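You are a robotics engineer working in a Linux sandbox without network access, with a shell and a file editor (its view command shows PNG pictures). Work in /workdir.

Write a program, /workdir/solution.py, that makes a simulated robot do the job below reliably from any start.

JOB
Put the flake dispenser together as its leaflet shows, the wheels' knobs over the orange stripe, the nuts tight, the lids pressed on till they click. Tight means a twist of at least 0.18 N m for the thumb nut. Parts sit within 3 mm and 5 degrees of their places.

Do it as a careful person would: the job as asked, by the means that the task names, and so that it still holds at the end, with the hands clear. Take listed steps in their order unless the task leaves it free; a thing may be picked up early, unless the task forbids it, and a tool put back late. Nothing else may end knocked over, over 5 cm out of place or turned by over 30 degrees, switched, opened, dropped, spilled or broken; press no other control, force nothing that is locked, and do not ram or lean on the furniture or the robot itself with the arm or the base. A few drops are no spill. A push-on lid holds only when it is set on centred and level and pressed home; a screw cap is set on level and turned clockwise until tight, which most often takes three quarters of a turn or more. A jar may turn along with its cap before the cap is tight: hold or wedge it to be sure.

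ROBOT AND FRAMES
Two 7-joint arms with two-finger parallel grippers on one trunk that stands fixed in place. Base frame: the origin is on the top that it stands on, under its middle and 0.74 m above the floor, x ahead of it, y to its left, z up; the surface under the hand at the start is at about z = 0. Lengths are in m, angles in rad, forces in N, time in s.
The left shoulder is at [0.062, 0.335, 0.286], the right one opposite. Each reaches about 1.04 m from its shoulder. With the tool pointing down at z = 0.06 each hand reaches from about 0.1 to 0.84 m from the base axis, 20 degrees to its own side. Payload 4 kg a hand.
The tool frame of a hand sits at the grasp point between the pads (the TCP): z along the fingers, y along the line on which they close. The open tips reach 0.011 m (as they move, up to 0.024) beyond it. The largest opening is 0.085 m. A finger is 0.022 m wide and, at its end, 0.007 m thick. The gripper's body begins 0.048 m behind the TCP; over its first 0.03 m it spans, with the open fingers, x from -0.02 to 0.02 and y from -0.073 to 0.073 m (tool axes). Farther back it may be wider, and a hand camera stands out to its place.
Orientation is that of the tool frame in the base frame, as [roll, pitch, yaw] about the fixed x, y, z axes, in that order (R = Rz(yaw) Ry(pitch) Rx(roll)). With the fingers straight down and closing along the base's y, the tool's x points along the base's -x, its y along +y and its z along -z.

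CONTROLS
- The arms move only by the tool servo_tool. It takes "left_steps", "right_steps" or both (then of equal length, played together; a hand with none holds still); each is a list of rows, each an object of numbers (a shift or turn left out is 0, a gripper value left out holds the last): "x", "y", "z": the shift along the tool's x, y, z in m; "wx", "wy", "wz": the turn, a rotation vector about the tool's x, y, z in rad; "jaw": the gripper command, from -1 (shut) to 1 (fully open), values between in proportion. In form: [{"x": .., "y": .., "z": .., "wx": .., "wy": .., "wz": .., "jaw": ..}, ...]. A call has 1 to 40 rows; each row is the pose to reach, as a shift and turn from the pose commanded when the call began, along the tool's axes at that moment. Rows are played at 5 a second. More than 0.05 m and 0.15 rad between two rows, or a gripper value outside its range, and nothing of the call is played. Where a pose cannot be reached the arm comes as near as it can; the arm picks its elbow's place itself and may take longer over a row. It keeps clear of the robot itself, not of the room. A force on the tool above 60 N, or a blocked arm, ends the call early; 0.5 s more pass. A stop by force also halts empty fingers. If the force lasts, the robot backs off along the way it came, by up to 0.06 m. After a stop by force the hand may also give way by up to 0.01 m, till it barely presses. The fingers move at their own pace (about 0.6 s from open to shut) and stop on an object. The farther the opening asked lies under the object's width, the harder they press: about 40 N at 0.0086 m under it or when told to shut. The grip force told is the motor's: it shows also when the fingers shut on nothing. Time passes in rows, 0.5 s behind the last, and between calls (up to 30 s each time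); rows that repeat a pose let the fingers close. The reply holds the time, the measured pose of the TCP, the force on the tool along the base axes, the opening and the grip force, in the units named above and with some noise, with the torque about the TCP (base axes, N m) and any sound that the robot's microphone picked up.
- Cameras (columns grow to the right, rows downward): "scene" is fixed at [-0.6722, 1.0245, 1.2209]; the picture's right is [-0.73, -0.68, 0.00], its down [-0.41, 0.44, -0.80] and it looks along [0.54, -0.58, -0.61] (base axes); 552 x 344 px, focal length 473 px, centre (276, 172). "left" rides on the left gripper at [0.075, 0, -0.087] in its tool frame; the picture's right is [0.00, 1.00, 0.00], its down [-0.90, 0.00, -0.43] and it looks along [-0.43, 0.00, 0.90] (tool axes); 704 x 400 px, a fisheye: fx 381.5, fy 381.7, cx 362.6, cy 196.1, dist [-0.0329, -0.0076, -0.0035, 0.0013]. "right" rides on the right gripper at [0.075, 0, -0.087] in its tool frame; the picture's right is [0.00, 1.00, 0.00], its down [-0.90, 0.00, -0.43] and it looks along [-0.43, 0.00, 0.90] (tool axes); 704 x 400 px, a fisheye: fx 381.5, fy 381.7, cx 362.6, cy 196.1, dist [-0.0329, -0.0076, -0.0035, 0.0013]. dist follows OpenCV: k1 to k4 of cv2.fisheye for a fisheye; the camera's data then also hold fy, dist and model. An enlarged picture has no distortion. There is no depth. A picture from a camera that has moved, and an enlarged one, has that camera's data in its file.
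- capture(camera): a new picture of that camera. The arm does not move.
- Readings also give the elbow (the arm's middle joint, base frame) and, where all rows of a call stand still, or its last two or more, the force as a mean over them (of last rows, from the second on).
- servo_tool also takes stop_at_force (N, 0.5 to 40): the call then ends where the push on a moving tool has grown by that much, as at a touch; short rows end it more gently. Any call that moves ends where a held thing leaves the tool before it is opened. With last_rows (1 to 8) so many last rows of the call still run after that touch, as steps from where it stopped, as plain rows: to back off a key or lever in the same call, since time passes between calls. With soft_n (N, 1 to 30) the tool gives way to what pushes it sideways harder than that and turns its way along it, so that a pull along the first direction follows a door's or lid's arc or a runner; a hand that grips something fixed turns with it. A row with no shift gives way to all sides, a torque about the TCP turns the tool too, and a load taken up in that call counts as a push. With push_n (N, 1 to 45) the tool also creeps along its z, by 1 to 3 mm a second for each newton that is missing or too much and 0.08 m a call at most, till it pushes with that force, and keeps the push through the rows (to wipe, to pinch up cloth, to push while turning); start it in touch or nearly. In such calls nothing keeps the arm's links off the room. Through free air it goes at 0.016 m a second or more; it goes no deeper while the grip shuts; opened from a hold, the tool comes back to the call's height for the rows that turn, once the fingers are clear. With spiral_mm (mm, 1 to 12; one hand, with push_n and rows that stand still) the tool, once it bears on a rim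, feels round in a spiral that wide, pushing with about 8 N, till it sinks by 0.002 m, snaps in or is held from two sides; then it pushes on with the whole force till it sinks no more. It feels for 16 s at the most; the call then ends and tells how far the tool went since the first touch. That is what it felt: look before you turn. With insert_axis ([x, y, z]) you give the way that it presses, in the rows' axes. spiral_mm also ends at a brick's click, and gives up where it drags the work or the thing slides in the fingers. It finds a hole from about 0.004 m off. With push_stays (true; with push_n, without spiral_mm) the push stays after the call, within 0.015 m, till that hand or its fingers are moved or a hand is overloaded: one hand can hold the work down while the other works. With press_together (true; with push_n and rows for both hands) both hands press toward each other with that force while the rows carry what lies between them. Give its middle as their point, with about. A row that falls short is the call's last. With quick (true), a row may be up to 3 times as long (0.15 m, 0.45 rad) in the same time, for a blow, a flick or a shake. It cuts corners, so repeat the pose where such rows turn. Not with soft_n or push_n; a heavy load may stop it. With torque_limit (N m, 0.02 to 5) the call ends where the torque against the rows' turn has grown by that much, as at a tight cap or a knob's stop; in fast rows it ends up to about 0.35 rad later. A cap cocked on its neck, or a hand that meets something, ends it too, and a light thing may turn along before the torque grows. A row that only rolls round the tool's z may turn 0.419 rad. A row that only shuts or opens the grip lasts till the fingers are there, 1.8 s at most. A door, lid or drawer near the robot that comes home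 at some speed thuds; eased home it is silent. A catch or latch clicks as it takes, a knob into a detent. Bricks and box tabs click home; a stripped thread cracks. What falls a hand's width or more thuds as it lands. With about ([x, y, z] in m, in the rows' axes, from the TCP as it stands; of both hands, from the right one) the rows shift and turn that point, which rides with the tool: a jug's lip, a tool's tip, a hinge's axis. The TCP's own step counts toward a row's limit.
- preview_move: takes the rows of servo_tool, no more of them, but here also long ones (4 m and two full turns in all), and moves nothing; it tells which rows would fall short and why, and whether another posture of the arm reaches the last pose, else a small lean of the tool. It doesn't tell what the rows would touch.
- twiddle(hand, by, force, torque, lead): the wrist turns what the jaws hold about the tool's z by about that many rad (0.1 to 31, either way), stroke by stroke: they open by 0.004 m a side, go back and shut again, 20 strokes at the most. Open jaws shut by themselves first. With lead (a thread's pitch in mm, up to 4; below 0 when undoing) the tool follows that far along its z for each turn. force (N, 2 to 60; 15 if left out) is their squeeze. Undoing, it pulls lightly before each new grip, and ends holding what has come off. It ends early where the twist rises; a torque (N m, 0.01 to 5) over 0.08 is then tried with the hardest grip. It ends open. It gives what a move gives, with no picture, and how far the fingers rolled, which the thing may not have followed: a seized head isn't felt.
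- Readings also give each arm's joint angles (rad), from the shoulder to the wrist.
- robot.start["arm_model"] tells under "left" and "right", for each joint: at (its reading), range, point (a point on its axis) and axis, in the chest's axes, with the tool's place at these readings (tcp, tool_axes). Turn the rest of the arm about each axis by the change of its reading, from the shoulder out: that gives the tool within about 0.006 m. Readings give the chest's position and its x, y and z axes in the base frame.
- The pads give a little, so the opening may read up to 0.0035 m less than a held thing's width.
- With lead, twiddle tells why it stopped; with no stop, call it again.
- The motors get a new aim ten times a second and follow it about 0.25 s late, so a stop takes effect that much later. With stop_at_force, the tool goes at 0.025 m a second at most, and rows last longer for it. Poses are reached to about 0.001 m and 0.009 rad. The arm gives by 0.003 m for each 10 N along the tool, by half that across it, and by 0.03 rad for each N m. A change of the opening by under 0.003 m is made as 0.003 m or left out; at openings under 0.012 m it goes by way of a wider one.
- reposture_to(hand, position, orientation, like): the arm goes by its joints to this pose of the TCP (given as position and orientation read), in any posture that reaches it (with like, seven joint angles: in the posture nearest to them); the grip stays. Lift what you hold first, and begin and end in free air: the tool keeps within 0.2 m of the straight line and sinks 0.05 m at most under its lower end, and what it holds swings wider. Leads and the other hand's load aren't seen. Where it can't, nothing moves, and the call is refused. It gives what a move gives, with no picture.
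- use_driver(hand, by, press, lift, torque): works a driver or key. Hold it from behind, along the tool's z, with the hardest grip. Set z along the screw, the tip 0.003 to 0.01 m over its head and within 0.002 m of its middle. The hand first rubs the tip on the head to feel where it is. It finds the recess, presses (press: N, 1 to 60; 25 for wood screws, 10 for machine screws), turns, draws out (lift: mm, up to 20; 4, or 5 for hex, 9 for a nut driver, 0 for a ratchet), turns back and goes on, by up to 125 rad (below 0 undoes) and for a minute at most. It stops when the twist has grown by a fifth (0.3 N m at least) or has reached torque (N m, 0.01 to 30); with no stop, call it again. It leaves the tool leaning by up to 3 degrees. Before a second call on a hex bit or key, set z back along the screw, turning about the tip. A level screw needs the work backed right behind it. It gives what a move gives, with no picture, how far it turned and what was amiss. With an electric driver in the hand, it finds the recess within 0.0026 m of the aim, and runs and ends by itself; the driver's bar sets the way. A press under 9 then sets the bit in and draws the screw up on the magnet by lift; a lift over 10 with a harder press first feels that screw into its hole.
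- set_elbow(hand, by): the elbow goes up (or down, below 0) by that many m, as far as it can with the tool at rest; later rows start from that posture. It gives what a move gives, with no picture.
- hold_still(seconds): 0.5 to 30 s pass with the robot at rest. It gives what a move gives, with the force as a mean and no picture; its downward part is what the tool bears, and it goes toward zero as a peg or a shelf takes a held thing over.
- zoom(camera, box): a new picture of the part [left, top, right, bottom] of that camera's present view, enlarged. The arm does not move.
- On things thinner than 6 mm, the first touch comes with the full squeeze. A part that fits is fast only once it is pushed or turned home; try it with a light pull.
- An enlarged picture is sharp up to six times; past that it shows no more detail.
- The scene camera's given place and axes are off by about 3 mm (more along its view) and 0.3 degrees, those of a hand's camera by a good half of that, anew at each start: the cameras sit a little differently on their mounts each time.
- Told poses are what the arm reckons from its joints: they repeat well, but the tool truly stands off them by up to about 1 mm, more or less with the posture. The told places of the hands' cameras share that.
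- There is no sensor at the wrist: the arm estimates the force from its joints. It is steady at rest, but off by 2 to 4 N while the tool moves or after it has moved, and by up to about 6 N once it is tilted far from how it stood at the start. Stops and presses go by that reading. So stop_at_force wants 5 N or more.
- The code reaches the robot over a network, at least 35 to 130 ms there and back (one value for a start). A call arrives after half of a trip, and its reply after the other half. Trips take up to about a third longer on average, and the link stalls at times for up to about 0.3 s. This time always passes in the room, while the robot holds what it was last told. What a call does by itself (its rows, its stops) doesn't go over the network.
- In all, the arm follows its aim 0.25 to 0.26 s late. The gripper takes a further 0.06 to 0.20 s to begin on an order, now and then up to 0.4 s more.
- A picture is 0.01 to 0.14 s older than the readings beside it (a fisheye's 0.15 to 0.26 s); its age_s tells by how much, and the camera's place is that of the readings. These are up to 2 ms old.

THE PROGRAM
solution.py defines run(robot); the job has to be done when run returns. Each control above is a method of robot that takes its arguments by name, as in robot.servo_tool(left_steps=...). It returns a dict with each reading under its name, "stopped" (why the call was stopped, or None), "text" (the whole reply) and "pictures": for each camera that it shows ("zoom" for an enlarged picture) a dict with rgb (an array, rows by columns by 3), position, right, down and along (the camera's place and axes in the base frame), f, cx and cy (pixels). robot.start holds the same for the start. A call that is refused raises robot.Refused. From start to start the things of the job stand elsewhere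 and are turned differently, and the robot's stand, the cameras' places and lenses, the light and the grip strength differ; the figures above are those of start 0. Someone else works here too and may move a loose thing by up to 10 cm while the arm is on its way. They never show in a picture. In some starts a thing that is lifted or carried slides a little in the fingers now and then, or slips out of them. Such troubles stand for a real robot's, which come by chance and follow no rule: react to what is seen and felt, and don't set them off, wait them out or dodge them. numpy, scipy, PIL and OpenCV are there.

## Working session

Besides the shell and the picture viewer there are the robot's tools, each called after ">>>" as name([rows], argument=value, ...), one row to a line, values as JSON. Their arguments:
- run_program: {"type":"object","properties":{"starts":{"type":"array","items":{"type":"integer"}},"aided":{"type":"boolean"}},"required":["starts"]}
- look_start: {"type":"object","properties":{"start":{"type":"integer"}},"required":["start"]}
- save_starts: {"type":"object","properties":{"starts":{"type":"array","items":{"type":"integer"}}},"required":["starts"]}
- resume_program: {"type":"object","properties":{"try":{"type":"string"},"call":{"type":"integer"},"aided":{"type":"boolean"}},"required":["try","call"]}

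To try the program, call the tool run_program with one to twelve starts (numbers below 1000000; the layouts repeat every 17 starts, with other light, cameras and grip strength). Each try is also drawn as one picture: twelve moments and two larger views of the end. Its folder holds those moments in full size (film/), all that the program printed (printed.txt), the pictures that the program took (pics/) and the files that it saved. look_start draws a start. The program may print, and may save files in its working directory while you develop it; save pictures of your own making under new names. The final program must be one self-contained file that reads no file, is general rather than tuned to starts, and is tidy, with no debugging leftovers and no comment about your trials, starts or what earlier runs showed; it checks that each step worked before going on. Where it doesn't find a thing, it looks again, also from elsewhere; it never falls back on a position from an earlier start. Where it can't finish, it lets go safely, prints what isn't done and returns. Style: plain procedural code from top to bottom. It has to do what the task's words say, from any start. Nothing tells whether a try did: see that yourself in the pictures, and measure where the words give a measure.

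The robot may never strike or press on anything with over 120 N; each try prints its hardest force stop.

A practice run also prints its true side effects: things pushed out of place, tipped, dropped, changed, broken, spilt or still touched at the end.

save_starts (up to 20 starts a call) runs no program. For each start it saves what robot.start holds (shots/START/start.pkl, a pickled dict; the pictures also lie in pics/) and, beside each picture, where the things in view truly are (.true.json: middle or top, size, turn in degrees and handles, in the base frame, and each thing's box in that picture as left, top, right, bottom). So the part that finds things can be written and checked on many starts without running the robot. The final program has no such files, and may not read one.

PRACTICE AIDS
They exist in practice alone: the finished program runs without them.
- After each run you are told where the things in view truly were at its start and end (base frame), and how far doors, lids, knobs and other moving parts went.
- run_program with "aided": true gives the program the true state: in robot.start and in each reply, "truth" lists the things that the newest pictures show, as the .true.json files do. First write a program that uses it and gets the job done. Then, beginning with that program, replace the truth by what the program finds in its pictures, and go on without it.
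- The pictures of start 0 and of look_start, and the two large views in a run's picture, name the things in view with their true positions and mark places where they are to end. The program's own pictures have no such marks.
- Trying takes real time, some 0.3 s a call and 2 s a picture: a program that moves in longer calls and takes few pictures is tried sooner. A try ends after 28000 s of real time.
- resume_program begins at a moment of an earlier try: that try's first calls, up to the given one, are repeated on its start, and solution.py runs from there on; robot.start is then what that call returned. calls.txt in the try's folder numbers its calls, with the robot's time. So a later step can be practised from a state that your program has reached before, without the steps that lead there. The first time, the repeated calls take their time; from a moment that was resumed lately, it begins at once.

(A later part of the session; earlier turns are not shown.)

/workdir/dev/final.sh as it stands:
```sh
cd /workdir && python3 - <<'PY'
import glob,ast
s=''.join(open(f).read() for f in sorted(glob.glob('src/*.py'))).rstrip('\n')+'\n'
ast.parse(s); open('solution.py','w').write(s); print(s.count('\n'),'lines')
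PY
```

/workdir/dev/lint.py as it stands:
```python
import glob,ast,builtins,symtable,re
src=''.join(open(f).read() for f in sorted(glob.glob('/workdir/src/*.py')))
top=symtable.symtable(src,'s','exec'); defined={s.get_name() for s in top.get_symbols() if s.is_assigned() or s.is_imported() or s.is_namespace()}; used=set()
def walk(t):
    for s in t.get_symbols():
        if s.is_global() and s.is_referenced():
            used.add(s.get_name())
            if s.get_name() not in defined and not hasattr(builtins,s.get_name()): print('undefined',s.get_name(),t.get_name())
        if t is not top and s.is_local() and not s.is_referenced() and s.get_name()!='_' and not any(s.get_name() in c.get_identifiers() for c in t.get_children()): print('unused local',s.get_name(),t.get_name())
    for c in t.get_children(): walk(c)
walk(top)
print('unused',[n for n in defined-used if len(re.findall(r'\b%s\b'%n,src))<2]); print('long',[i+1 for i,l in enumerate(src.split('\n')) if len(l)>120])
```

```bash
cd /workdir && cat dev/stock.py; cat /tmp/s.out | cut -c1-260; cat src/35_search.py | sed -n 1,260p
```

```text
# python3 dev/stock.py 024s221 ... : replays the first survey and compares with what the run found
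exec(open('dev/pre.py').read())
_c=credit; HID=[]
def credit(k,p,s,vs):
    r=_c(k,p,s,vs); rows.append((r,k,p)); HID.append((likelihood(k,p,s,screens_near(p[:3,3]))-r,p)); return r
for a in sys.argv[1:]:
    d='runs/'+a.replace('s','_start',1); st,log=load_run(d); world.things=[]; world.table=0; rows=[]
    n0=next(n for n,e in enumerate(log) if e['things'])
    views=[run_view(d,log,n+1) for n,e in enumerate(log[:n0]) if 'pic' in e]; t=time.time(); take_stock(views); out=[]
    for x in world.things:
        dd=min([gap(x.pose,p)[0] for k,p,_ in log[n0]['things'] if k==x.kind]+[1]); c=max([r for r,k,p in rows if k==x.kind and gap(p,x.pose)[0]<.02]+[0])
        h=min([h for h,p in HID if gap(p,x.pose)[0]<.02 and gap(p,x.pose)[1]<.1]+[9])
        if h>0 or dd>(.015 if x.kind=='leaflet' else .002) or c<.5: out.append('%s%s c%.2f d%.0f h%.2f'%(x.kind,(x.pose[:3,3]*1000).round().astype(int),c,dd*1000,h))
    print(a,out,[k for k in KINDS if missing(k)],round(time.time()-t),flush=True)
024s243 ['leaflet[589 -14 125] c0.42 d16 h0.00'] [] 82
029s280 ['pillar board[344 259  -4] c0.44 d0 h0.00', 'hopper[ 198 -502   45] c0.48 d0 h0.00'] [] 87
030s287 [] [] 89
# ---------------------------------------------------------------- searching pictures for things

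VOXEL = 3 * MM
HEADINGS = 8
TELLING_COLOURS = (WOOD, WHITE, BLACK, TEAL, ORANGE)
# How far any grey passes for black, which may shine.
GLOSS = 0.4
# Added to the score of an upturned part, as a nut then shows more faint edges and the catcher fewer.
UPTURNED = {"nut": 0.05, "catcher": -0.1}


def colour_shares(tone, usual):
    """How much each tone looks like each of the telling colours, from 0 to 1."""
    light, red = tone[..., 0] - usual[0], tone[..., 1] - usual[1]
    teal, orange = np.clip((-red - 0.12) / 0.12, 0, 1), np.clip((red - 0.38) / 0.15, 0, 1)
    plain = 1 - teal - orange
    return np.stack([np.clip((red - 0.1) / 0.1, 0, 1) * plain, np.clip((light - 0.1) / 0.25, 0, 1) * plain,
                     np.clip((0.15 - light) / 0.4, 0, 1) * plain, teal, orange], -1)


def known_edges(view):
    """Both ends of each short piece of edge that the known things show in a view."""
    pieces = [np.zeros((0, 2, 3))]
    for thing in world.things:
        shape = SHAPES[thing.kind]
        edges = outline(shape, carry(inverse(thing.pose), view.camera[:3, 3]))
        ends = np.stack([carry(thing.pose, edges.points + side * edges.directions * shape.spacing / 2)
                         for side in SIDES], 1)
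        pieces.append(ends[in_sight(view, ends.mean(1), screens_near(thing.pose[:3, 3], thing))])
    return np.vstack(pieces)


def overhead_clues(view):
    """Unexplained edges by heading and colours of a view, redrawn as if the camera looked straight down.

    Gives the layers, the last of which marks what is in sight, and their focal length.
    """
    eye, focal = view.camera[:3, 3], 130
    slants = (np.arange(-450, 450, dtype=np.float32) + 0.5) / (3 * focal)
    ground = eye + eye[2] * np.dstack([*np.meshgrid(slants, slants, indexing="ij"), -np.ones((900, 900))])
    level = int(np.clip(np.log2(view.focal / (3 * focal)), 0, 3))
    tone = cv2.remap(view.layers[level], (project(view, ground) / 2 ** level).astype(np.float32), None,
                     cv2.INTER_LINEAR, borderMode=cv2.BORDER_REPLICATE)
    seen = in_sight(view, ground[4::9, 4::9].reshape(-1, 3)).reshape(100, 100)
    seen = np.kron(ndimage.binary_erosion(seen), np.ones((3, 3), np.float32))
    along_x, along_y = (cv2.Sobel(tone, cv2.CV_32F, *order, scale=0.375) for order in ((0, 1), (1, 0)))
    energy = (along_x ** 2 + along_y ** 2).sum(2)
    doubled = np.arctan2(2 * (along_x * along_y).sum(2), (along_x ** 2 - along_y ** 2).sum(2))
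    strength = energy / (energy + 0.01) * (energy > 0.4 * cv2.dilate(energy, np.ones((3, 3))))
    rays = known_edges(view) - eye
    cells = 450 + 3 * focal * rays[..., 1::-1] / np.maximum(-rays[..., 2:], 0.01)
    cv2.polylines(strength, list(cells.astype(np.int32)), False, 0, 3)
    layers = []
    for heading in range(HEADINGS):
        response = strength * np.clip(3 * np.cos(doubled - 2 * np.pi * heading / HEADINGS) - 1.6, 0, 1)
        layers.append(cv2.dilate(response, np.ones((3, 3))))
    layers += list(np.moveaxis(colour_shares(tone, view.usual), 2, 0))
    layers = [cv2.resize(layer, (300, 300), interpolation=cv2.INTER_AREA) * seen for layer in layers]
    return np.dstack([*layers, seen]), focal


def clue_volume(views, low, high):
    """For each voxel of a box, the mean of the clues that the views show there, from 0 to 255."""
    low = np.asarray(low, float)
    xs, ys, zs = (np.arange(low[axis], high[axis], VOXEL) for axis in range(3))
    maps = [(view.camera[:3, 3], *overhead_clues(view)) for view in views]
    clues = np.zeros((HEADINGS + len(TELLING_COLOURS), len(zs), len(xs), len(ys)), np.uint8)
    for level, z in enumerate(zs):
        total = np.zeros((len(xs), len(ys), len(clues) + 1), np.float32)
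        for eye, layers, focal in maps:
            rows, columns = ((places - at) * focal / max(eye[2] - z, 0.01) + len(layers) / 2
                             for places, at in zip((xs, ys), eye))
            (top, bottom), (left, right) = (np.searchsorted(line, (0, len(layers))) for line in (rows, columns))
            total[top:bottom, left:right] += layers[rows[top:bottom].astype(int)][:, columns[left:right].astype(int)]
        clues[:, level] = np.moveaxis(255 * total[..., :-1] / (total[..., -1:] + 0.3), 2, 0)
    return Record(low=low, clues=clues)


def coloured_patches(shape, eye, first=WOOD):
    """Points of a model that are seen from eye and their colours, for the colours from this first one on."""
    targets = shape.skin[::max(1, len(shape.skin) // 150)]
    rays = 0.85 * targets + 0.15 * shape.middle - eye
    depth = first_hit(shape.solids, eye, rays)
    points = eye + (rays * np.minimum(depth, 9)[:, None])[np.isfinite(depth)]
    opaque = shape.solids[shape.solids[:, 7] > CLEAR]
    colours = opaque[np.abs(distances(opaque, points)).argmin(1), 7].astype(int)
    return points[colours >= first], colours[colours >= first]


def evenly(count, most):
    return np.unique(np.linspace(0, count - 1, min(count, most)).round().astype(int))


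def propose(volume, kind, up, heights, most):
    """The likeliest poses, with their scores, of a thing whose direction up points upward.

    heights bounds where its lowest point may be.
    """
    shape, tipped = SHAPES[kind], standing_on(up)
    edges = outline(shape, shape.middle + 0.5 * up)
    level = np.flatnonzero((np.abs(edges.directions @ up) < 0.45) & (edges.colours != CLEAR))
    inner = edges.colours[level] == HOLE
    chosen = np.r_[level[~inner][evenly((~inner).sum(), 36)], level[inner][evenly(inner.sum(), 12)]]
    patches, colours = coloured_patches(shape, shape.middle + 0.5 * up)
    tinted = [index for colour in set(colours) if kind != "hopper"
              for index in np.flatnonzero(colours == colour)[evenly((colours == colour).sum(), 20)]]
    points = np.vstack([edges.points[chosen], patches[tinted]]) - shape.middle
    below = -((shape.skin - shape.middle) @ up).min()
    _, levels, rows, columns = volume.clues.shape
    rises = np.round(points @ up / VOXEL).astype(int)
    first, last = np.round((np.array(heights) + below - volume.low[2]) / VOXEL).astype(int)
    first, last = max(first, 0), min(last + 1, levels)
    margin = int(np.linalg.norm(carry(tipped, points)[:, :2], axis=1).max() / VOXEL) + 2
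    folds = KINDS[kind].folds if abs(up[2]) == 1 else 1
    yaws = np.linspace(0, 2 * np.pi / max(folds, 1), int(3 * margin / folds) if folds else 1, endpoint=False)
    if kind == "leaflet":
        yaws = np.arange(-115, -64, 1.5) * DEG
    best = np.zeros((last - first, rows, columns), np.uint16)
    best_yaw = np.zeros(best.shape, np.float32)
    for yaw in yaws:
        facing = turn(Z * yaw) @ tipped
        across = carry(facing, edges.directions[chosen])
        headings = np.round(np.arctan2(across[:, 0], -across[:, 1]) * HEADINGS / np.pi).astype(int) % HEADINGS
        channels = np.r_[headings, HEADINGS + colours[tinted] - WOOD].astype(int)
        cells = margin - np.round(carry(facing, points)[:, :2] / VOXEL).astype(int)
        total = np.zeros((len(best), rows + 2 * margin, columns + 2 * margin), np.uint16)
        for channel, rise, (row, column) in zip(channels, rises, cells):
            if first + rise >= 0 and last + rise <= levels:
                total[:, row:row + rows, column:column + columns] += volume.clues[channel, first + rise:last + rise]
        total = total[:, margin:-margin, margin:-margin]
        np.putmask(best_yaw, total > best, yaw)
        np.maximum(best, total, out=best)
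    flat, found = best.max(0), []
    for _ in range(most):
        row, column = np.unravel_index(flat.argmax(), flat.shape)
        height = best[:, row, column].argmax()
        place = shift(*volume.low + VOXEL * np.array([row, column, first + height]))
        pose = place @ turn(Z * best_yaw[height, row, column]) @ tipped @ shift(*-shape.middle)
        found.append((flat[row, column] / 255 / len(points), pose))
        flat[max(row - 5, 0):row + 6, max(column - 5, 0):column + 6] = 0
    return found


def tints_at(view, points):
    columns, rows = project(view, points).round().astype(int).T
    return colour_shares(view.layers[0][rows, columns], view.usual)


def colour_agreement(shape, pose, views, screens):
    """The share of a model's surface that has its colour in the pictures; a plain one must look plain."""
    shares = [0.5]
    for view in views:
        points, colours = coloured_patches(shape, carry(inverse(pose), view.camera[:3, 3]), METAL)
        points = carry(pose, points)
        seen = in_sight(view, points, screens) & ((colours > WHITE) | (colours <= WHITE).all())
        tints, colours = tints_at(view, points[seen]), colours[seen]
        own, plain = tints[np.arange(len(tints)), colours - WOOD], 1 - tints[:, 3:].sum(1)
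        shares += list(np.select([colours < BLACK, colours == BLACK], [plain, own + GLOSS * (plain - own)], own))
    return np.mean(shares) if len(shares) > 1 and CLEAR not in shape.solids[:, 7] else 1.0


def wood_agreement(shape, pose, views, screens):
    """The share of a board's wooden holders of which the pictures show something."""
    shares = []
    for solid in shape.solids[shape.solids[:, 7] == WOOD]:
        points = carry(pose, solid[:3] + solid[3:6] * np.array(list(product((-0.9, 0, 0.9), (-0.9, 0, 0.9), (0, 1)))))
        tints = [tints_at(view, points[in_sight(view, points, screens)])[:, 0] for view in views]
        shares.append(np.sort(np.concatenate([[0], *tints]))[-6:].mean())
    return np.mean(shares)


def share_in_sight(kind, pose, view, screens=()):
    skin = SHAPES[kind].skin
    return in_sight(view, carry(pose, skin[evenly(len(skin), 30)]), screens).mean()


def best_views(kind, pose, views, most=4):
    """The views that show most of a thing, and most closely. Of the leaflet, each shows only a piece."""
    if kind == "leaflet":
        return views
    worth = [share_in_sight(kind, pose, view) ** 2 / gap(view.camera, pose)[0] for view in views]
    return [views[index] for index in np.argsort(worth)[::-1][:most] if worth[index] > 0.3 * max(worth)]


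def match(kind, guess, views, loose, reach, screens=()):
    """Fits a thing to the views, with its freedom along the room's axes. Gives its pose and a score from 0 to 1."""
    shape, place = SHAPES[kind], shift(*guess[:3, 3])
    facing = inverse(place) @ guess
    place, score = fit([(shape, facing)], place, views, loose, reach, screens)
    colouring = wood_agreement if "board" in kind else colour_agreement
    return place @ facing, score * (0.3 + 0.7 * colouring(shape, place @ facing, views, screens))


def levelled(kind, pose):
    """The nearest pose in which a thing lies flat."""
    ups = np.vstack([carry(same, np.array(KINDS[kind].ups)) for same in symmetries(kind)])
    return pose @ inverse(standing_on(pose[2, :3], onto=ups[np.argmax(ups @ pose[2, :3])]))


def lies_flat(kind, pose):
    return gap(pose, levelled(kind, pose))[1] < 0.1 * DEG


def misfit(kind, pose, screens):
    """By how much a thing is inside something, afloat, or tilted away from anything to lean on."""
    skin = carry(pose, SHAPES[kind].skin)
    spaces = [skin[:, 2].min() - world.table, 1]
    for shape, place in screens:
        apart, holes = distances(shape.solids, carry(inverse(place), skin)), shape.solids[:, 7] == HOLE
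        spaces += list(np.maximum(apart[:, ~holes], -apart[:, holes].min(1, initial=1, keepdims=True)).min(0))
    return max(-min(spaces), sorted(spaces)[0 if lies_flat(kind, pose) else 1])


def likelihood(kind, pose, score, screens):
    """A fit's score, amended where the thing is tilted, upside down or not properly supported."""
    if kind in FURNISHINGS:
        return score
    if pose[2, 2] < -0.5 and not KINDS[kind].flips:
        score += UPTURNED.get(kind, -0.03)
    doubt = np.interp(misfit(kind, pose, screens) / MM, (1.5, 6.5), (0, 0.15))
    return score - doubt - 0.04 * (not lies_flat(kind, pose))


def settle(kind, guess, views, reach=7 * MM, screens=()):
    """Fits a thing that lies about: flat, unless the views or its neighbours show it tilted.

    Gives its pose and score.
    """
    views, flat = best_views(kind, guess, views), freedom(8, [0.01, 0.01, 15])
    if kind in FURNISHINGS:
        return match(kind, guess, views, freedom(8, 1) if kind == "leaflet" else flat, reach, screens)
    pose, score = match(kind, guess, views, freedom(8, 15), reach, screens)
    if not KINDS[kind].folds:
        pose = pose @ turn(Z * np.arctan2(pose[2, 1], pose[2, 0]))
    fits, tilt = [(pose, score)], gap(pose, levelled(kind, pose))[1]
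    if score > 0.25 and tilt < 25 * DEG:
        fits += [match(kind, levelled(kind, start), views, flat, near, screens)
                 for start, near in [(pose, 3 * MM), (guess, reach)][:1 + (tilt > 3 * DEG)]]
    return max(fits, key=lambda found: likelihood(kind, *found, screens))


def settle_closely(kind, guess, views, screens):
    """Settles a thing from several tilts, heights and sides and keeps the likeliest, as some look much the same."""
    views, middle = best_views(kind, guess, views), shift(*carry(guess, SHAPES[kind].middle))
    tilts = [tilt * DEG * carry(turn(Z * heading * DEG), X)
             for tilt in (20, 45)[:1 + (kind == "nut")] for heading in range(0, 360, 60)]
    starts = [middle @ turn(tilt) @ inverse(middle) @ guess for tilt in tilts]
    starts += [raised(guess, rise * MM) for rise in (0, -4, 4)]
    fits = [match(kind, start, views, freedom(8, 15), 5 * MM, screens) for start in starts]
    fits.sort(key=lambda found: -found[1])
    fits = [settle(kind, start, views, 3 * MM, screens) for start in [pose for pose, _ in fits[:2]] + starts[-3:]]
    pose, _ = max(fits, key=lambda found: likelihood(kind, *found, screens))
    fits += [settle(kind, pose @ change, views, 5 * MM, screens) for change in lookalikes(kind)]
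    return max(fits, key=lambda found: likelihood(kind, *found, screens))
```

```bash
cd /workdir && head -12 dev/pre.py; sed 's#src/#src_027/#g' dev/pre.py > /tmp/pre27.py; sed "s#dev/pre.py#/tmp/pre27.py#" dev/stock.py > /tmp/stock27.py; timeout 500 python3 /tmp/stock27.py 029s280 024s243
```

```text
import glob as _g
for f in sorted(_g.glob('/workdir/src/*.py'))+['/workdir/dev/tools.py']: exec(compile(open(f).read(),f,'exec'))
np.set_printoptions(precision=3,suppress=True,linewidth=170)
029s280 ['pillar board[344 259  -4] c0.44 d0 h0.00', 'hopper[ 198 -502   45] c0.48 d0 h0.00'] [] 96
024s243 ['leaflet[589 -14 125] c0.42 d16 h0.00'] [] 88
```

```bash
cd /workdir && cp -r src src_028 && sh dev/final.sh && python3 dev/lint.py | grep -v 'unused local'; md5sum solution.py; df -h . | tail -1
```

```text
2133 lines
unused ['run']
long []
c63efe88cd4627d3caf894868e22f8e1  solution.py
/dev/vda        252G   17G   65G  20% /
```

>>> run_program(starts=[5116,5117,5118,5119,5120,5121,5122,5131])

```text
start 5116: the program ran to its end; ended at 1885 s after 673 calls; force stops 0; side effects: none; picture: runs/034_start5116/film.png
truly, at the start (base frame, m): dispenser base middle [0.338, 0.096, 0.051], turned 172.0 degrees; crumb catcher middle [0.397, 0.314, 0.012], turned -97.0 degrees; bridge plate middle [0.487, 0.303, 0.02], turned -97.0 degrees; pillar middle [0.306, 0.203, 0.037], turned 141.0 degrees; chute middle [0.357, -0.229, 0.039], turned -96.0 degrees; paddle wheel middle [0.269, -0.24, 0.02], turned -96.0 degrees; hopper middle [0.447, -0.238, 0.052], turned -96.0 degrees; pillar middle [0.302, 0.248, 0.037], turned 86.0 degrees; chute middle [0.309, -0.532, 0.02], turned -15.0 degrees; paddle wheel middle [0.254, -0.379, 0.02], turned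 -96.0 degrees; hopper middle [0.428, -0.417, 0.052], turned -96.0 degrees; thumb nut middle [0.33, 0.34, 0.01], turned -147.0 degrees; hopper lid middle [0.348, -0.319, 0.019], turned -96.0 degrees; thumb nut middle [0.402, 0.437, 0.01], turned -124.0 degrees; hopper lid middle [0.437, -0.328, 0.019], turned -96.0 degrees; hopper board middle [0.348, -0.319, 0.008], turned -96.0 degrees
truly, at the end (base frame, m): dispenser base middle [0.338, 0.099, 0.051], turned 170.0 degrees; crumb catcher middle [0.339, 0.098, 0.016], turned 170.0 degrees; bridge plate middle [0.339, 0.098, 0.086], turned 170.0 degrees; pillar middle [0.232, 0.117, 0.047], turned 141.0 degrees; chute middle [0.294, 0.106, 0.107], turned -9.0 degrees; paddle wheel middle [0.296, 0.113, 0.112], turned 171.0 degrees; hopper middle [0.383, 0.091, 0.18], turned -10.0 degrees; pillar middle [0.445, 0.081, 0.047], turned 75.0 degrees; chute middle [0.383, 0.09, 0.107], turned 170.0 degrees; paddle wheel middle [0.384, 0.097, 0.112], turned 170.0 degrees; hopper middle [0.295, 0.106, 0.18], turned -9.0 degrees; thumb nut middle [0.445, 0.081, 0.098], turned 141.0 degrees; hopper lid middle [0.383, 0.091, 0.234], turned -10.0 degrees; thumb nut middle [0.232, 0.116, 0.098], turned 138.0 degrees; hopper lid middle [0.295, 0.106, 0.234], turned -9.0 degrees; hopper board middle [0.348, -0.319, 0.008], turned -96.0 degrees

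start 5117: the program ran to its end; ended at 2120 s after 752 calls; force stops 0; side effects: none; picture: runs/034_start5117/film.png
truly, at the start (base frame, m): dispenser base middle [0.257, 0.075, 0.057], turned -4.0 degrees; crumb catcher middle [0.316, 0.355, 0.018], turned -93.0 degrees; bridge plate middle [0.406, 0.351, 0.026], turned -93.0 degrees; pillar middle [0.319, 0.528, 0.01], turned 6.0 degrees; chute middle [0.302, -0.197, 0.045], turned -89.0 degrees; paddle wheel middle [0.215, -0.219, 0.026], turned -89.0 degrees; hopper middle [0.392, -0.196, 0.058], turned -89.0 degrees; pillar middle [0.391, 0.179, 0.01], turned -177.0 degrees; chute middle [0.226, -0.416, 0.043], turned 180.0 degrees; paddle wheel middle [0.218, -0.359, 0.026], turned -89.0 degrees; hopper middle [0.395, -0.376, 0.058], turned -89.0 degrees; thumb nut middle [0.233, 0.392, 0.016], turned -93.0 degrees; hopper lid middle [0.304, -0.287, 0.025], turned -89.0 degrees; thumb nut middle [0.255, 0.338, 0.016], turned -98.0 degrees; hopper lid middle [0.394, -0.286, 0.025], turned -89.0 degrees; dispenser leaflet middle [0.555, 0.069, 0.133], turned -94.0 degrees
truly, at the end (base frame, m): dispenser base middle [0.257, 0.075, 0.057], turned -4.0 degrees; crumb catcher middle [0.258, 0.076, 0.022], turned 176.0 degrees; bridge plate middle [0.258, 0.075, 0.092], turned 176.0 degrees; pillar middle [0.15, 0.083, 0.053], turned -56.0 degrees; chute middle [0.213, 0.078, 0.113], turned -4.0 degrees; paddle wheel middle [0.213, 0.073, 0.118], turned -4.0 degrees; hopper middle [0.303, 0.071, 0.186], turned -4.0 degrees; pillar middle [0.364, 0.067, 0.053], turned -11.0 degrees; chute middle [0.303, 0.072, 0.113], turned 176.0 degrees; paddle wheel middle [0.302, 0.066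, 0.118], turned -4.0 degrees; hopper middle [0.213, 0.078, 0.186], turned -4.0 degrees; thumb nut middle [0.365, 0.067, 0.104], turned -80.0 degrees; hopper lid middle [0.303, 0.071, 0.24], turned -4.0 degrees; thumb nut middle [0.149, 0.083, 0.104], turned -121.0 degrees; hopper lid middle [0.213, 0.078, 0.24], turned -4.0 degrees; pillar board middle [0.321, 0.355, 0.011], turned -93.0 degrees

start 5118: the program ran to its end; ended at 1890 s after 661 calls; force stops 0; side effects: none; picture: runs/034_start5118/film.png
truly, at the start (base frame, m): dispenser base middle [0.299, -0.096, 0.049], turned 77.0 degrees; crumb catcher middle [0.365, 0.251, 0.01], turned -96.0 degrees; bridge plate middle [0.455, 0.241, 0.018], turned -96.0 degrees; pillar middle [0.312, 0.379, 0.035], turned -16.0 degrees; chute middle [0.331, -0.327, 0.037], turned -98.0 degrees; paddle wheel middle [0.242, -0.334, 0.018], turned -98.0 degrees; hopper middle [0.42, -0.34, 0.05], turned -98.0 degrees; pillar middle [0.275, 0.133, 0.035], turned -155.0 degrees; chute middle [0.305, -0.505, 0.037], turned -98.0 degrees; paddle wheel middle [0.222, -0.473, 0.018], turned -98.0 degrees; hopper middle [0.394, -0.518, 0.05], turned -98.0 degrees; thumb nut middle [0.393, 0.357, 0.008], turned 74.0 degrees; hopper lid middle [0.318, -0.416, 0.017], turned -98.0 degrees; thumb nut middle [0.297, 0.264, 0.008], turned -46.0 degrees; hopper lid middle [0.407, -0.429, 0.017], turned -98.0 degrees; dispenser leaflet middle [0.605, -0.055, 0.125], turned -92.0 degrees
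truly, at the end (base frame, m): dispenser base middle [0.296, -0.094, 0.049], turned 76.0 degrees; crumb catcher middle [0.297, -0.093, 0.014], turned -104.0 degrees; bridge plate middle [0.296, -0.093, 0.084], turned -104.0 degrees; pillar middle [0.27, -0.199, 0.045], turned -98.0 degrees; chute middle [0.285, -0.137, 0.105], turned -104.0 degrees; paddle wheel middle [0.291, -0.139, 0.11], turned 76.0 degrees; hopper middle [0.308, -0.049, 0.178], turned -15.0 degrees; pillar middle [0.323, 0.011, 0.045], turned -157.0 degrees; chute middle [0.307, -0.05, 0.105], turned -105.0 degrees; paddle wheel middle [0.313, -0.051, 0.11], turned 75.0 degrees; hopper middle [0.285, -0.137, 0.178], turned -14.0 degrees; thumb nut middle [0.323, 0.011, 0.096], turned 6.0 degrees; hopper lid middle [0.285, -0.137, 0.232], turned -14.0 degrees; thumb nut middle [0.269, -0.198, 0.096], turned -93.0 degrees; hopper lid middle [0.308, -0.049, 0.232], turned -16.0 degrees; hopper board middle [0.318, -0.416, 0.006], turned -98.0 degrees

start 5119: the program ran to its end; ended at 1986 s after 694 calls; force stops 0; side effects: none; picture: runs/034_start5119/film.png
truly, at the start (base frame, m): dispenser base middle [0.335, 0.007, 0.051], turned -13.0 degrees; crumb catcher middle [0.339, 0.219, 0.012], turned 103.0 degrees; bridge plate middle [0.437, 0.334, 0.02], turned -80.0 degrees; pillar middle [0.339, 0.425, 0.037], turned -7.0 degrees; chute middle [0.277, -0.167, 0.037], turned 64.0 degrees; paddle wheel middle [0.283, -0.277, 0.02], turned -10.0 degrees; hopper middle [0.455, -0.213, 0.052], turned -96.0 degrees; pillar middle [0.282, 0.21, 0.037], turned -80.0 degrees; chute middle [0.348, -0.383, 0.039], turned -96.0 degrees; paddle wheel middle [0.263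, -0.355, 0.02], turned -96.0 degrees; hopper middle [0.438, -0.392, 0.052], turned -96.0 degrees; thumb nut middle [0.286, 0.331, 0.01], turned 103.0 degrees; hopper lid middle [0.357, -0.294, 0.019], turned -96.0 degrees; thumb nut middle [0.29, 0.429, 0.01], turned -60.0 degrees; hopper lid middle [0.446, -0.303, 0.019], turned -96.0 degrees; dispenser leaflet middle [0.622, 0.019, 0.127], turned -90.0 degrees
truly, at the end (base frame, m): dispenser base middle [0.335, 0.007, 0.051], turned -13.0 degrees; crumb catcher middle [0.335, 0.006, 0.016], turned 167.0 degrees; bridge plate middle [0.335, 0.007, 0.086], turned -13.0 degrees; pillar middle [0.23, 0.031, 0.047], turned -94.0 degrees; chute middle [0.38, -0.004, 0.107], turned 167.0 degrees; paddle wheel middle [0.29, 0.011, 0.112], turned -12.0 degrees; hopper middle [0.38, -0.004, 0.18], turned -13.0 degrees; pillar middle [0.44, -0.017, 0.047], turned -90.0 degrees; chute middle [0.292, 0.017, 0.107], turned -12.0 degrees; paddle wheel middle [0.378, -0.011, 0.112], turned -12.0 degrees; hopper middle [0.292, 0.017, 0.18], turned -12.0 degrees; thumb nut middle [0.229, 0.031, 0.098], turned 118.0 degrees; hopper lid middle [0.38, -0.004, 0.234], turned -13.0 degrees; thumb nut middle [0.44, -0.017, 0.098], turned -43.0 degrees; hopper lid middle [0.292, 0.017, 0.234], turned -12.0 degrees; pillar board middle [0.354, 0.319, 0.005], turned -80.0 degrees
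A chute has slipped out of the fingers and will be fetched again.

start 5120: the program ran to its end; ended at 1755 s after 621 calls; force stops 0; side effects: none; picture: runs/034_start5120/film.png
truly, at the start (base frame, m): dispenser base middle [0.291, 0.006, 0.054], turned 60.0 degrees; crumb catcher middle [0.387, 0.254, 0.015], turned 107.0 degrees; bridge plate middle [0.486, 0.288, 0.023], turned -93.0 degrees; pillar middle [0.359, 0.378, 0.04], turned -170.0 degrees; chute middle [0.356, -0.245, 0.042], turned -93.0 degrees; paddle wheel middle [0.268, -0.26, 0.023], turned -93.0 degrees; hopper middle [0.446, -0.251, 0.055], turned -93.0 degrees; pillar middle [0.306, 0.203, 0.04], turned -93.0 degrees; chute middle [0.345, -0.425, 0.042], turned -93.0 degrees; paddle wheel middle [0.267, -0.34, 0.023], turned -156.0 degrees; hopper middle [0.435, -0.43, 0.055], turned -93.0 degrees; thumb nut middle [0.313, 0.331, 0.013], turned -93.0 degrees; hopper lid middle [0.351, -0.335, 0.022], turned -93.0 degrees; thumb nut middle [0.431, 0.399, 0.013], turned -62.0 degrees; hopper lid middle [0.44, -0.34, 0.022], turned -93.0 degrees; dispenser leaflet middle [0.634, -0.043, 0.13], turned -94.0 degrees
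truly, at the end (base frame, m): dispenser base middle [0.29, 0.007, 0.054], turned 60.0 degrees; crumb catcher middle [0.29, 0.007, 0.019], turned 60.0 degrees; bridge plate middle [0.29, 0.006, 0.089], turned -120.0 degrees; pillar middle [0.344, 0.1, 0.05], turned 135.0 degrees; chute middle [0.313, 0.045, 0.11], turned -120.0 degrees; paddle wheel middle [0.318, 0.042, 0.115], turned 60.0 degrees; hopper middle [0.313, 0.045, 0.183], turned -30.0 degrees; pillar middle [0.235, -0.087, 0.05], turned -128.0 degrees; chute middle [0.268, -0.033, 0.11], turned -120.0 degrees; paddle wheel middle [0.274, -0.037, 0.115], turned 60.0 degrees; hopper middle [0.268, -0.033, 0.183], turned -30.0 degrees; thumb nut middle [0.235, -0.087, 0.101], turned -119.0 degrees; hopper lid middle [0.268, -0.033, 0.237], turned -30.0 degrees; thumb nut middle [0.344, 0.1, 0.101], turned -128.0 degrees; hopper lid middle [0.313, 0.045, 0.237], turned -30.0 degrees; hopper board middle [0.351, -0.335, 0.011], turned -93.0 degrees

start 5121: the program ran to its end; ended at 1946 s after 686 calls; force stops 0; side effects: none; picture: runs/034_start5121/film.png
truly, at the start (base frame, m): dispenser base middle [0.341, 0.015, 0.047], turned -35.0 degrees; crumb catcher middle [0.347, 0.301, 0.008], turned -84.0 degrees; bridge plate middle [0.437, 0.311, 0.016], turned -84.0 degrees; pillar middle [0.321, 0.41, 0.033], turned 31.0 degrees; chute middle [0.326, -0.306, 0.033], turned 125.0 degrees; paddle wheel middle [0.348, -0.179, 0.016], turned 171.0 degrees; hopper middle [0.497, -0.197, 0.048], turned -83.0 degrees; pillar middle [0.273, 0.197, 0.033], turned -84.0 degrees; chute middle [0.447, -0.499, 0.016], turned -172.0 degrees; paddle wheel middle [0.34, -0.377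, 0.016], turned -83.0 degrees; hopper middle [0.518, -0.376, 0.048], turned -83.0 degrees; thumb nut middle [0.259, 0.324, 0.006], turned -84.0 degrees; hopper lid middle [0.418, -0.297, 0.015], turned -83.0 degrees; thumb nut middle [0.291, 0.276, 0.006], turned 166.0 degrees; hopper lid middle [0.507, -0.287, 0.015], turned -83.0 degrees; dispenser leaflet middle [0.63, 0.106, 0.123], turned -83.0 degrees
truly, at the end (base frame, m): dispenser base middle [0.342, 0.015, 0.047], turned -35.0 degrees; crumb catcher middle [0.342, 0.015, 0.012], turned 145.0 degrees; bridge plate middle [0.341, 0.015, 0.082], turned -35.0 degrees; pillar middle [0.253, 0.077, 0.043], turned -39.0 degrees; chute middle [0.305, 0.041, 0.103], turned -34.0 degrees; paddle wheel middle [0.301, 0.035, 0.108], turned -34.0 degrees; hopper middle [0.378, -0.011, 0.176], turned -36.0 degrees; pillar middle [0.43, -0.047, 0.043], turned -117.0 degrees; chute middle [0.378, -0.01, 0.103], turned 144.0 degrees; paddle wheel middle [0.373, -0.016, 0.108], turned -36.0 degrees; hopper middle [0.305, 0.041, 0.176], turned -34.0 degrees; thumb nut middle [0.253, 0.077, 0.094], turned -118.0 degrees; hopper lid middle [0.378, -0.011, 0.23], turned -36.0 degrees; thumb nut middle [0.43, -0.047, 0.094], turned 109.0 degrees; hopper lid middle [0.305, 0.041, 0.23], turned -34.0 degrees; pillar board middle [0.352, 0.301, 0.001], turned -84.0 degrees

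start 5122: the program ran to its end; ended at 2064 s after 707 calls; force stops 0; side effects: none; picture: runs/034_start5122/film.png
truly, at the start (base frame, m): dispenser base middle [0.373, 0.0, 0.051], turned -75.0 degrees; crumb catcher middle [0.298, 0.286, 0.012], turned 95.0 degrees; bridge plate middle [0.404, 0.3, 0.02], turned -87.0 degrees; pillar middle [0.245, 0.408, 0.037], turned 108.0 degrees; chute middle [0.353, -0.18, 0.02], turned -13.0 degrees; paddle wheel middle [0.262, -0.34, 0.02], turned -32.0 degrees; hopper middle [0.44, -0.282, 0.052], turned -95.0 degrees; pillar middle [0.245, 0.174, 0.037], turned -22.0 degrees; chute middle [0.335, -0.454, 0.039], turned -95.0 degrees; paddle wheel middle [0.25, -0.426, 0.02], turned -95.0 degrees; hopper middle [0.425, -0.461, 0.052], turned -95.0 degrees; thumb nut middle [0.297, 0.422, 0.01], turned 21.0 degrees; hopper lid middle [0.343, -0.364, 0.019], turned -95.0 degrees; thumb nut middle [0.234, 0.225, 0.01], turned -104.0 degrees; hopper lid middle [0.433, -0.372, 0.019], turned -95.0 degrees; dispenser leaflet middle [0.592, -0.02, 0.127], turned -89.0 degrees
truly, at the end (base frame, m): dispenser base middle [0.375, 0.0, 0.051], turned -76.0 degrees; crumb catcher middle [0.375, 0.0, 0.016], turned 104.0 degrees; bridge plate middle [0.375, 0.0, 0.086], turned -76.0 degrees; pillar middle [0.401, -0.105, 0.047], turned 156.0 degrees; chute middle [0.387, -0.044, 0.107], turned -76.0 degrees; paddle wheel middle [0.358, 0.042, 0.112], turned -76.0 degrees; hopper middle [0.364, 0.043, 0.18], turned -76.0 degrees; pillar middle [0.348, 0.105, 0.047], turned -51.0 degrees; chute middle [0.365, 0.043, 0.107], turned -76.0 degrees; paddle wheel middle [0.38, -0.047, 0.112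], turned -76.0 degrees; hopper middle [0.387, -0.045, 0.18], turned -76.0 degrees; thumb nut middle [0.401, -0.105, 0.098], turned 25.0 degrees; hopper lid middle [0.387, -0.045, 0.234], turned -76.0 degrees; thumb nut middle [0.348, 0.105, 0.098], turned -125.0 degrees; hopper lid middle [0.364, 0.043, 0.234], turned -76.0 degrees; hopper board middle [0.343, -0.364, 0.008], turned -95.0 degrees

start 5131: the program ran to its end; ended at 2138 s after 741 calls; force stops 0; side effects: none; picture: runs/034_start5131/film.png
truly, at the start (base frame, m): dispenser base middle [0.278, -0.034, 0.054], turned -119.0 degrees; crumb catcher middle [0.302, 0.298, 0.015], turned -83.0 degrees; bridge plate middle [0.392, 0.309, 0.023], turned -83.0 degrees; pillar middle [0.207, 0.382, 0.04], turned -83.0 degrees; chute middle [0.371, -0.24, 0.042], turned -83.0 degrees; paddle wheel middle [0.287, -0.27, 0.022], turned -83.0 degrees; hopper middle [0.46, -0.229, 0.055], turned -83.0 degrees; pillar middle [0.448, 0.305, 0.032], turned -132.0 degrees; chute middle [0.392, -0.418, 0.042], turned -83.0 degrees; paddle wheel middle [0.321, -0.345, 0.022], turned -172.0 degrees; hopper middle [0.485, -0.529, 0.026], turned 97.0 degrees; thumb nut middle [0.232, 0.431, 0.006], turned 172.0 degrees; hopper lid middle [0.381, -0.329, 0.022], turned -83.0 degrees; thumb nut middle [0.253, 0.187, 0.013], turned 16.0 degrees; hopper lid middle [0.471, -0.318, 0.022], turned -83.0 degrees; dispenser leaflet middle [0.608, 0.006, 0.129], turned -84.0 degrees
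truly, at the end (base frame, m): dispenser base middle [0.278, -0.034, 0.054], turned -120.0 degrees; crumb catcher middle [0.278, -0.034, 0.019], turned -120.0 degrees; bridge plate middle [0.279, -0.034, 0.088], turned -120.0 degrees; pillar middle [0.225, -0.128, 0.049], turned -23.0 degrees; chute middle [0.257, -0.074, 0.109], turned -120.0 degrees; paddle wheel middle [0.296, 0.008, 0.114], turned -120.0 degrees; hopper middle [0.302, 0.005, 0.182], turned -30.0 degrees; pillar middle [0.332, 0.059, 0.049], turned -176.0 degrees; chute middle [0.302, 0.005, 0.109], turned 60.0 degrees; paddle wheel middle [0.25, -0.07, 0.114], turned -120.0 degrees; hopper middle [0.258, -0.073, 0.182], turned 150.0 degrees; thumb nut middle [0.225, -0.128, 0.1], turned -63.0 degrees; hopper lid middle [0.258, -0.073, 0.237], turned -30.0 degrees; thumb nut middle [0.332, 0.059, 0.1], turned 36.0 degrees; hopper lid middle [0.302, 0.005, 0.237], turned -30.0 degrees; pillar board middle [0.307, 0.298, 0.008], turned -83.0 degrees
```

```bash
cd /workdir; grep -n -A22 '^KINDS' src/20_models.py | cut -c1-170
```

```text
46:KINDS = {
47-    "base": Record(count=1, folds=1, flips=False, ups=[Z]),
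48-    "leaflet": Record(count=1, folds=1, flips=False, ups=[LEAFLET_UP]),
49-    "hopper board": Record(count=1, folds=1, flips=False, ups=[Z]),
50-    "pillar board": Record(count=1, folds=1, flips=False, ups=[Z]),
51-    "catcher": Record(count=1, folds=2, flips=False, ups=[Z, -Z, Y]),
52-    "plate": Record(count=1, folds=2, flips=True, ups=[Z]),
53-    "chute": Record(count=2, folds=2, flips=False, ups=[Z, X, Y, -Z]),
54-    "lid": Record(count=2, folds=4, flips=False, ups=[Z, -Z]),
55-    "wheel": Record(count=2, folds=0, flips=False, ups=[X, Z]),
56-    "nut": Record(count=2, folds=0, flips=False, ups=[Z, X, -Z]),
57-    "hopper": Record(count=2, folds=4, flips=False, ups=[Z, X, -Z]),
58-    "pillar": Record(count=2, folds=0, flips=True, ups=[Z, X]),
59-}
60-FURNISHINGS = ("base", "leaflet", "hopper board", "pillar board")
61-
62-
63-def standing_on(up, onto=Z):
64-    """The turn that brings a direction of a model to point up."""
65-    axis = np.cross(up, onto)
66-    return turn((unit(axis) if axis.any() else X) * np.arccos(np.clip(up @ onto, -1, 1)))
67-
68-
```

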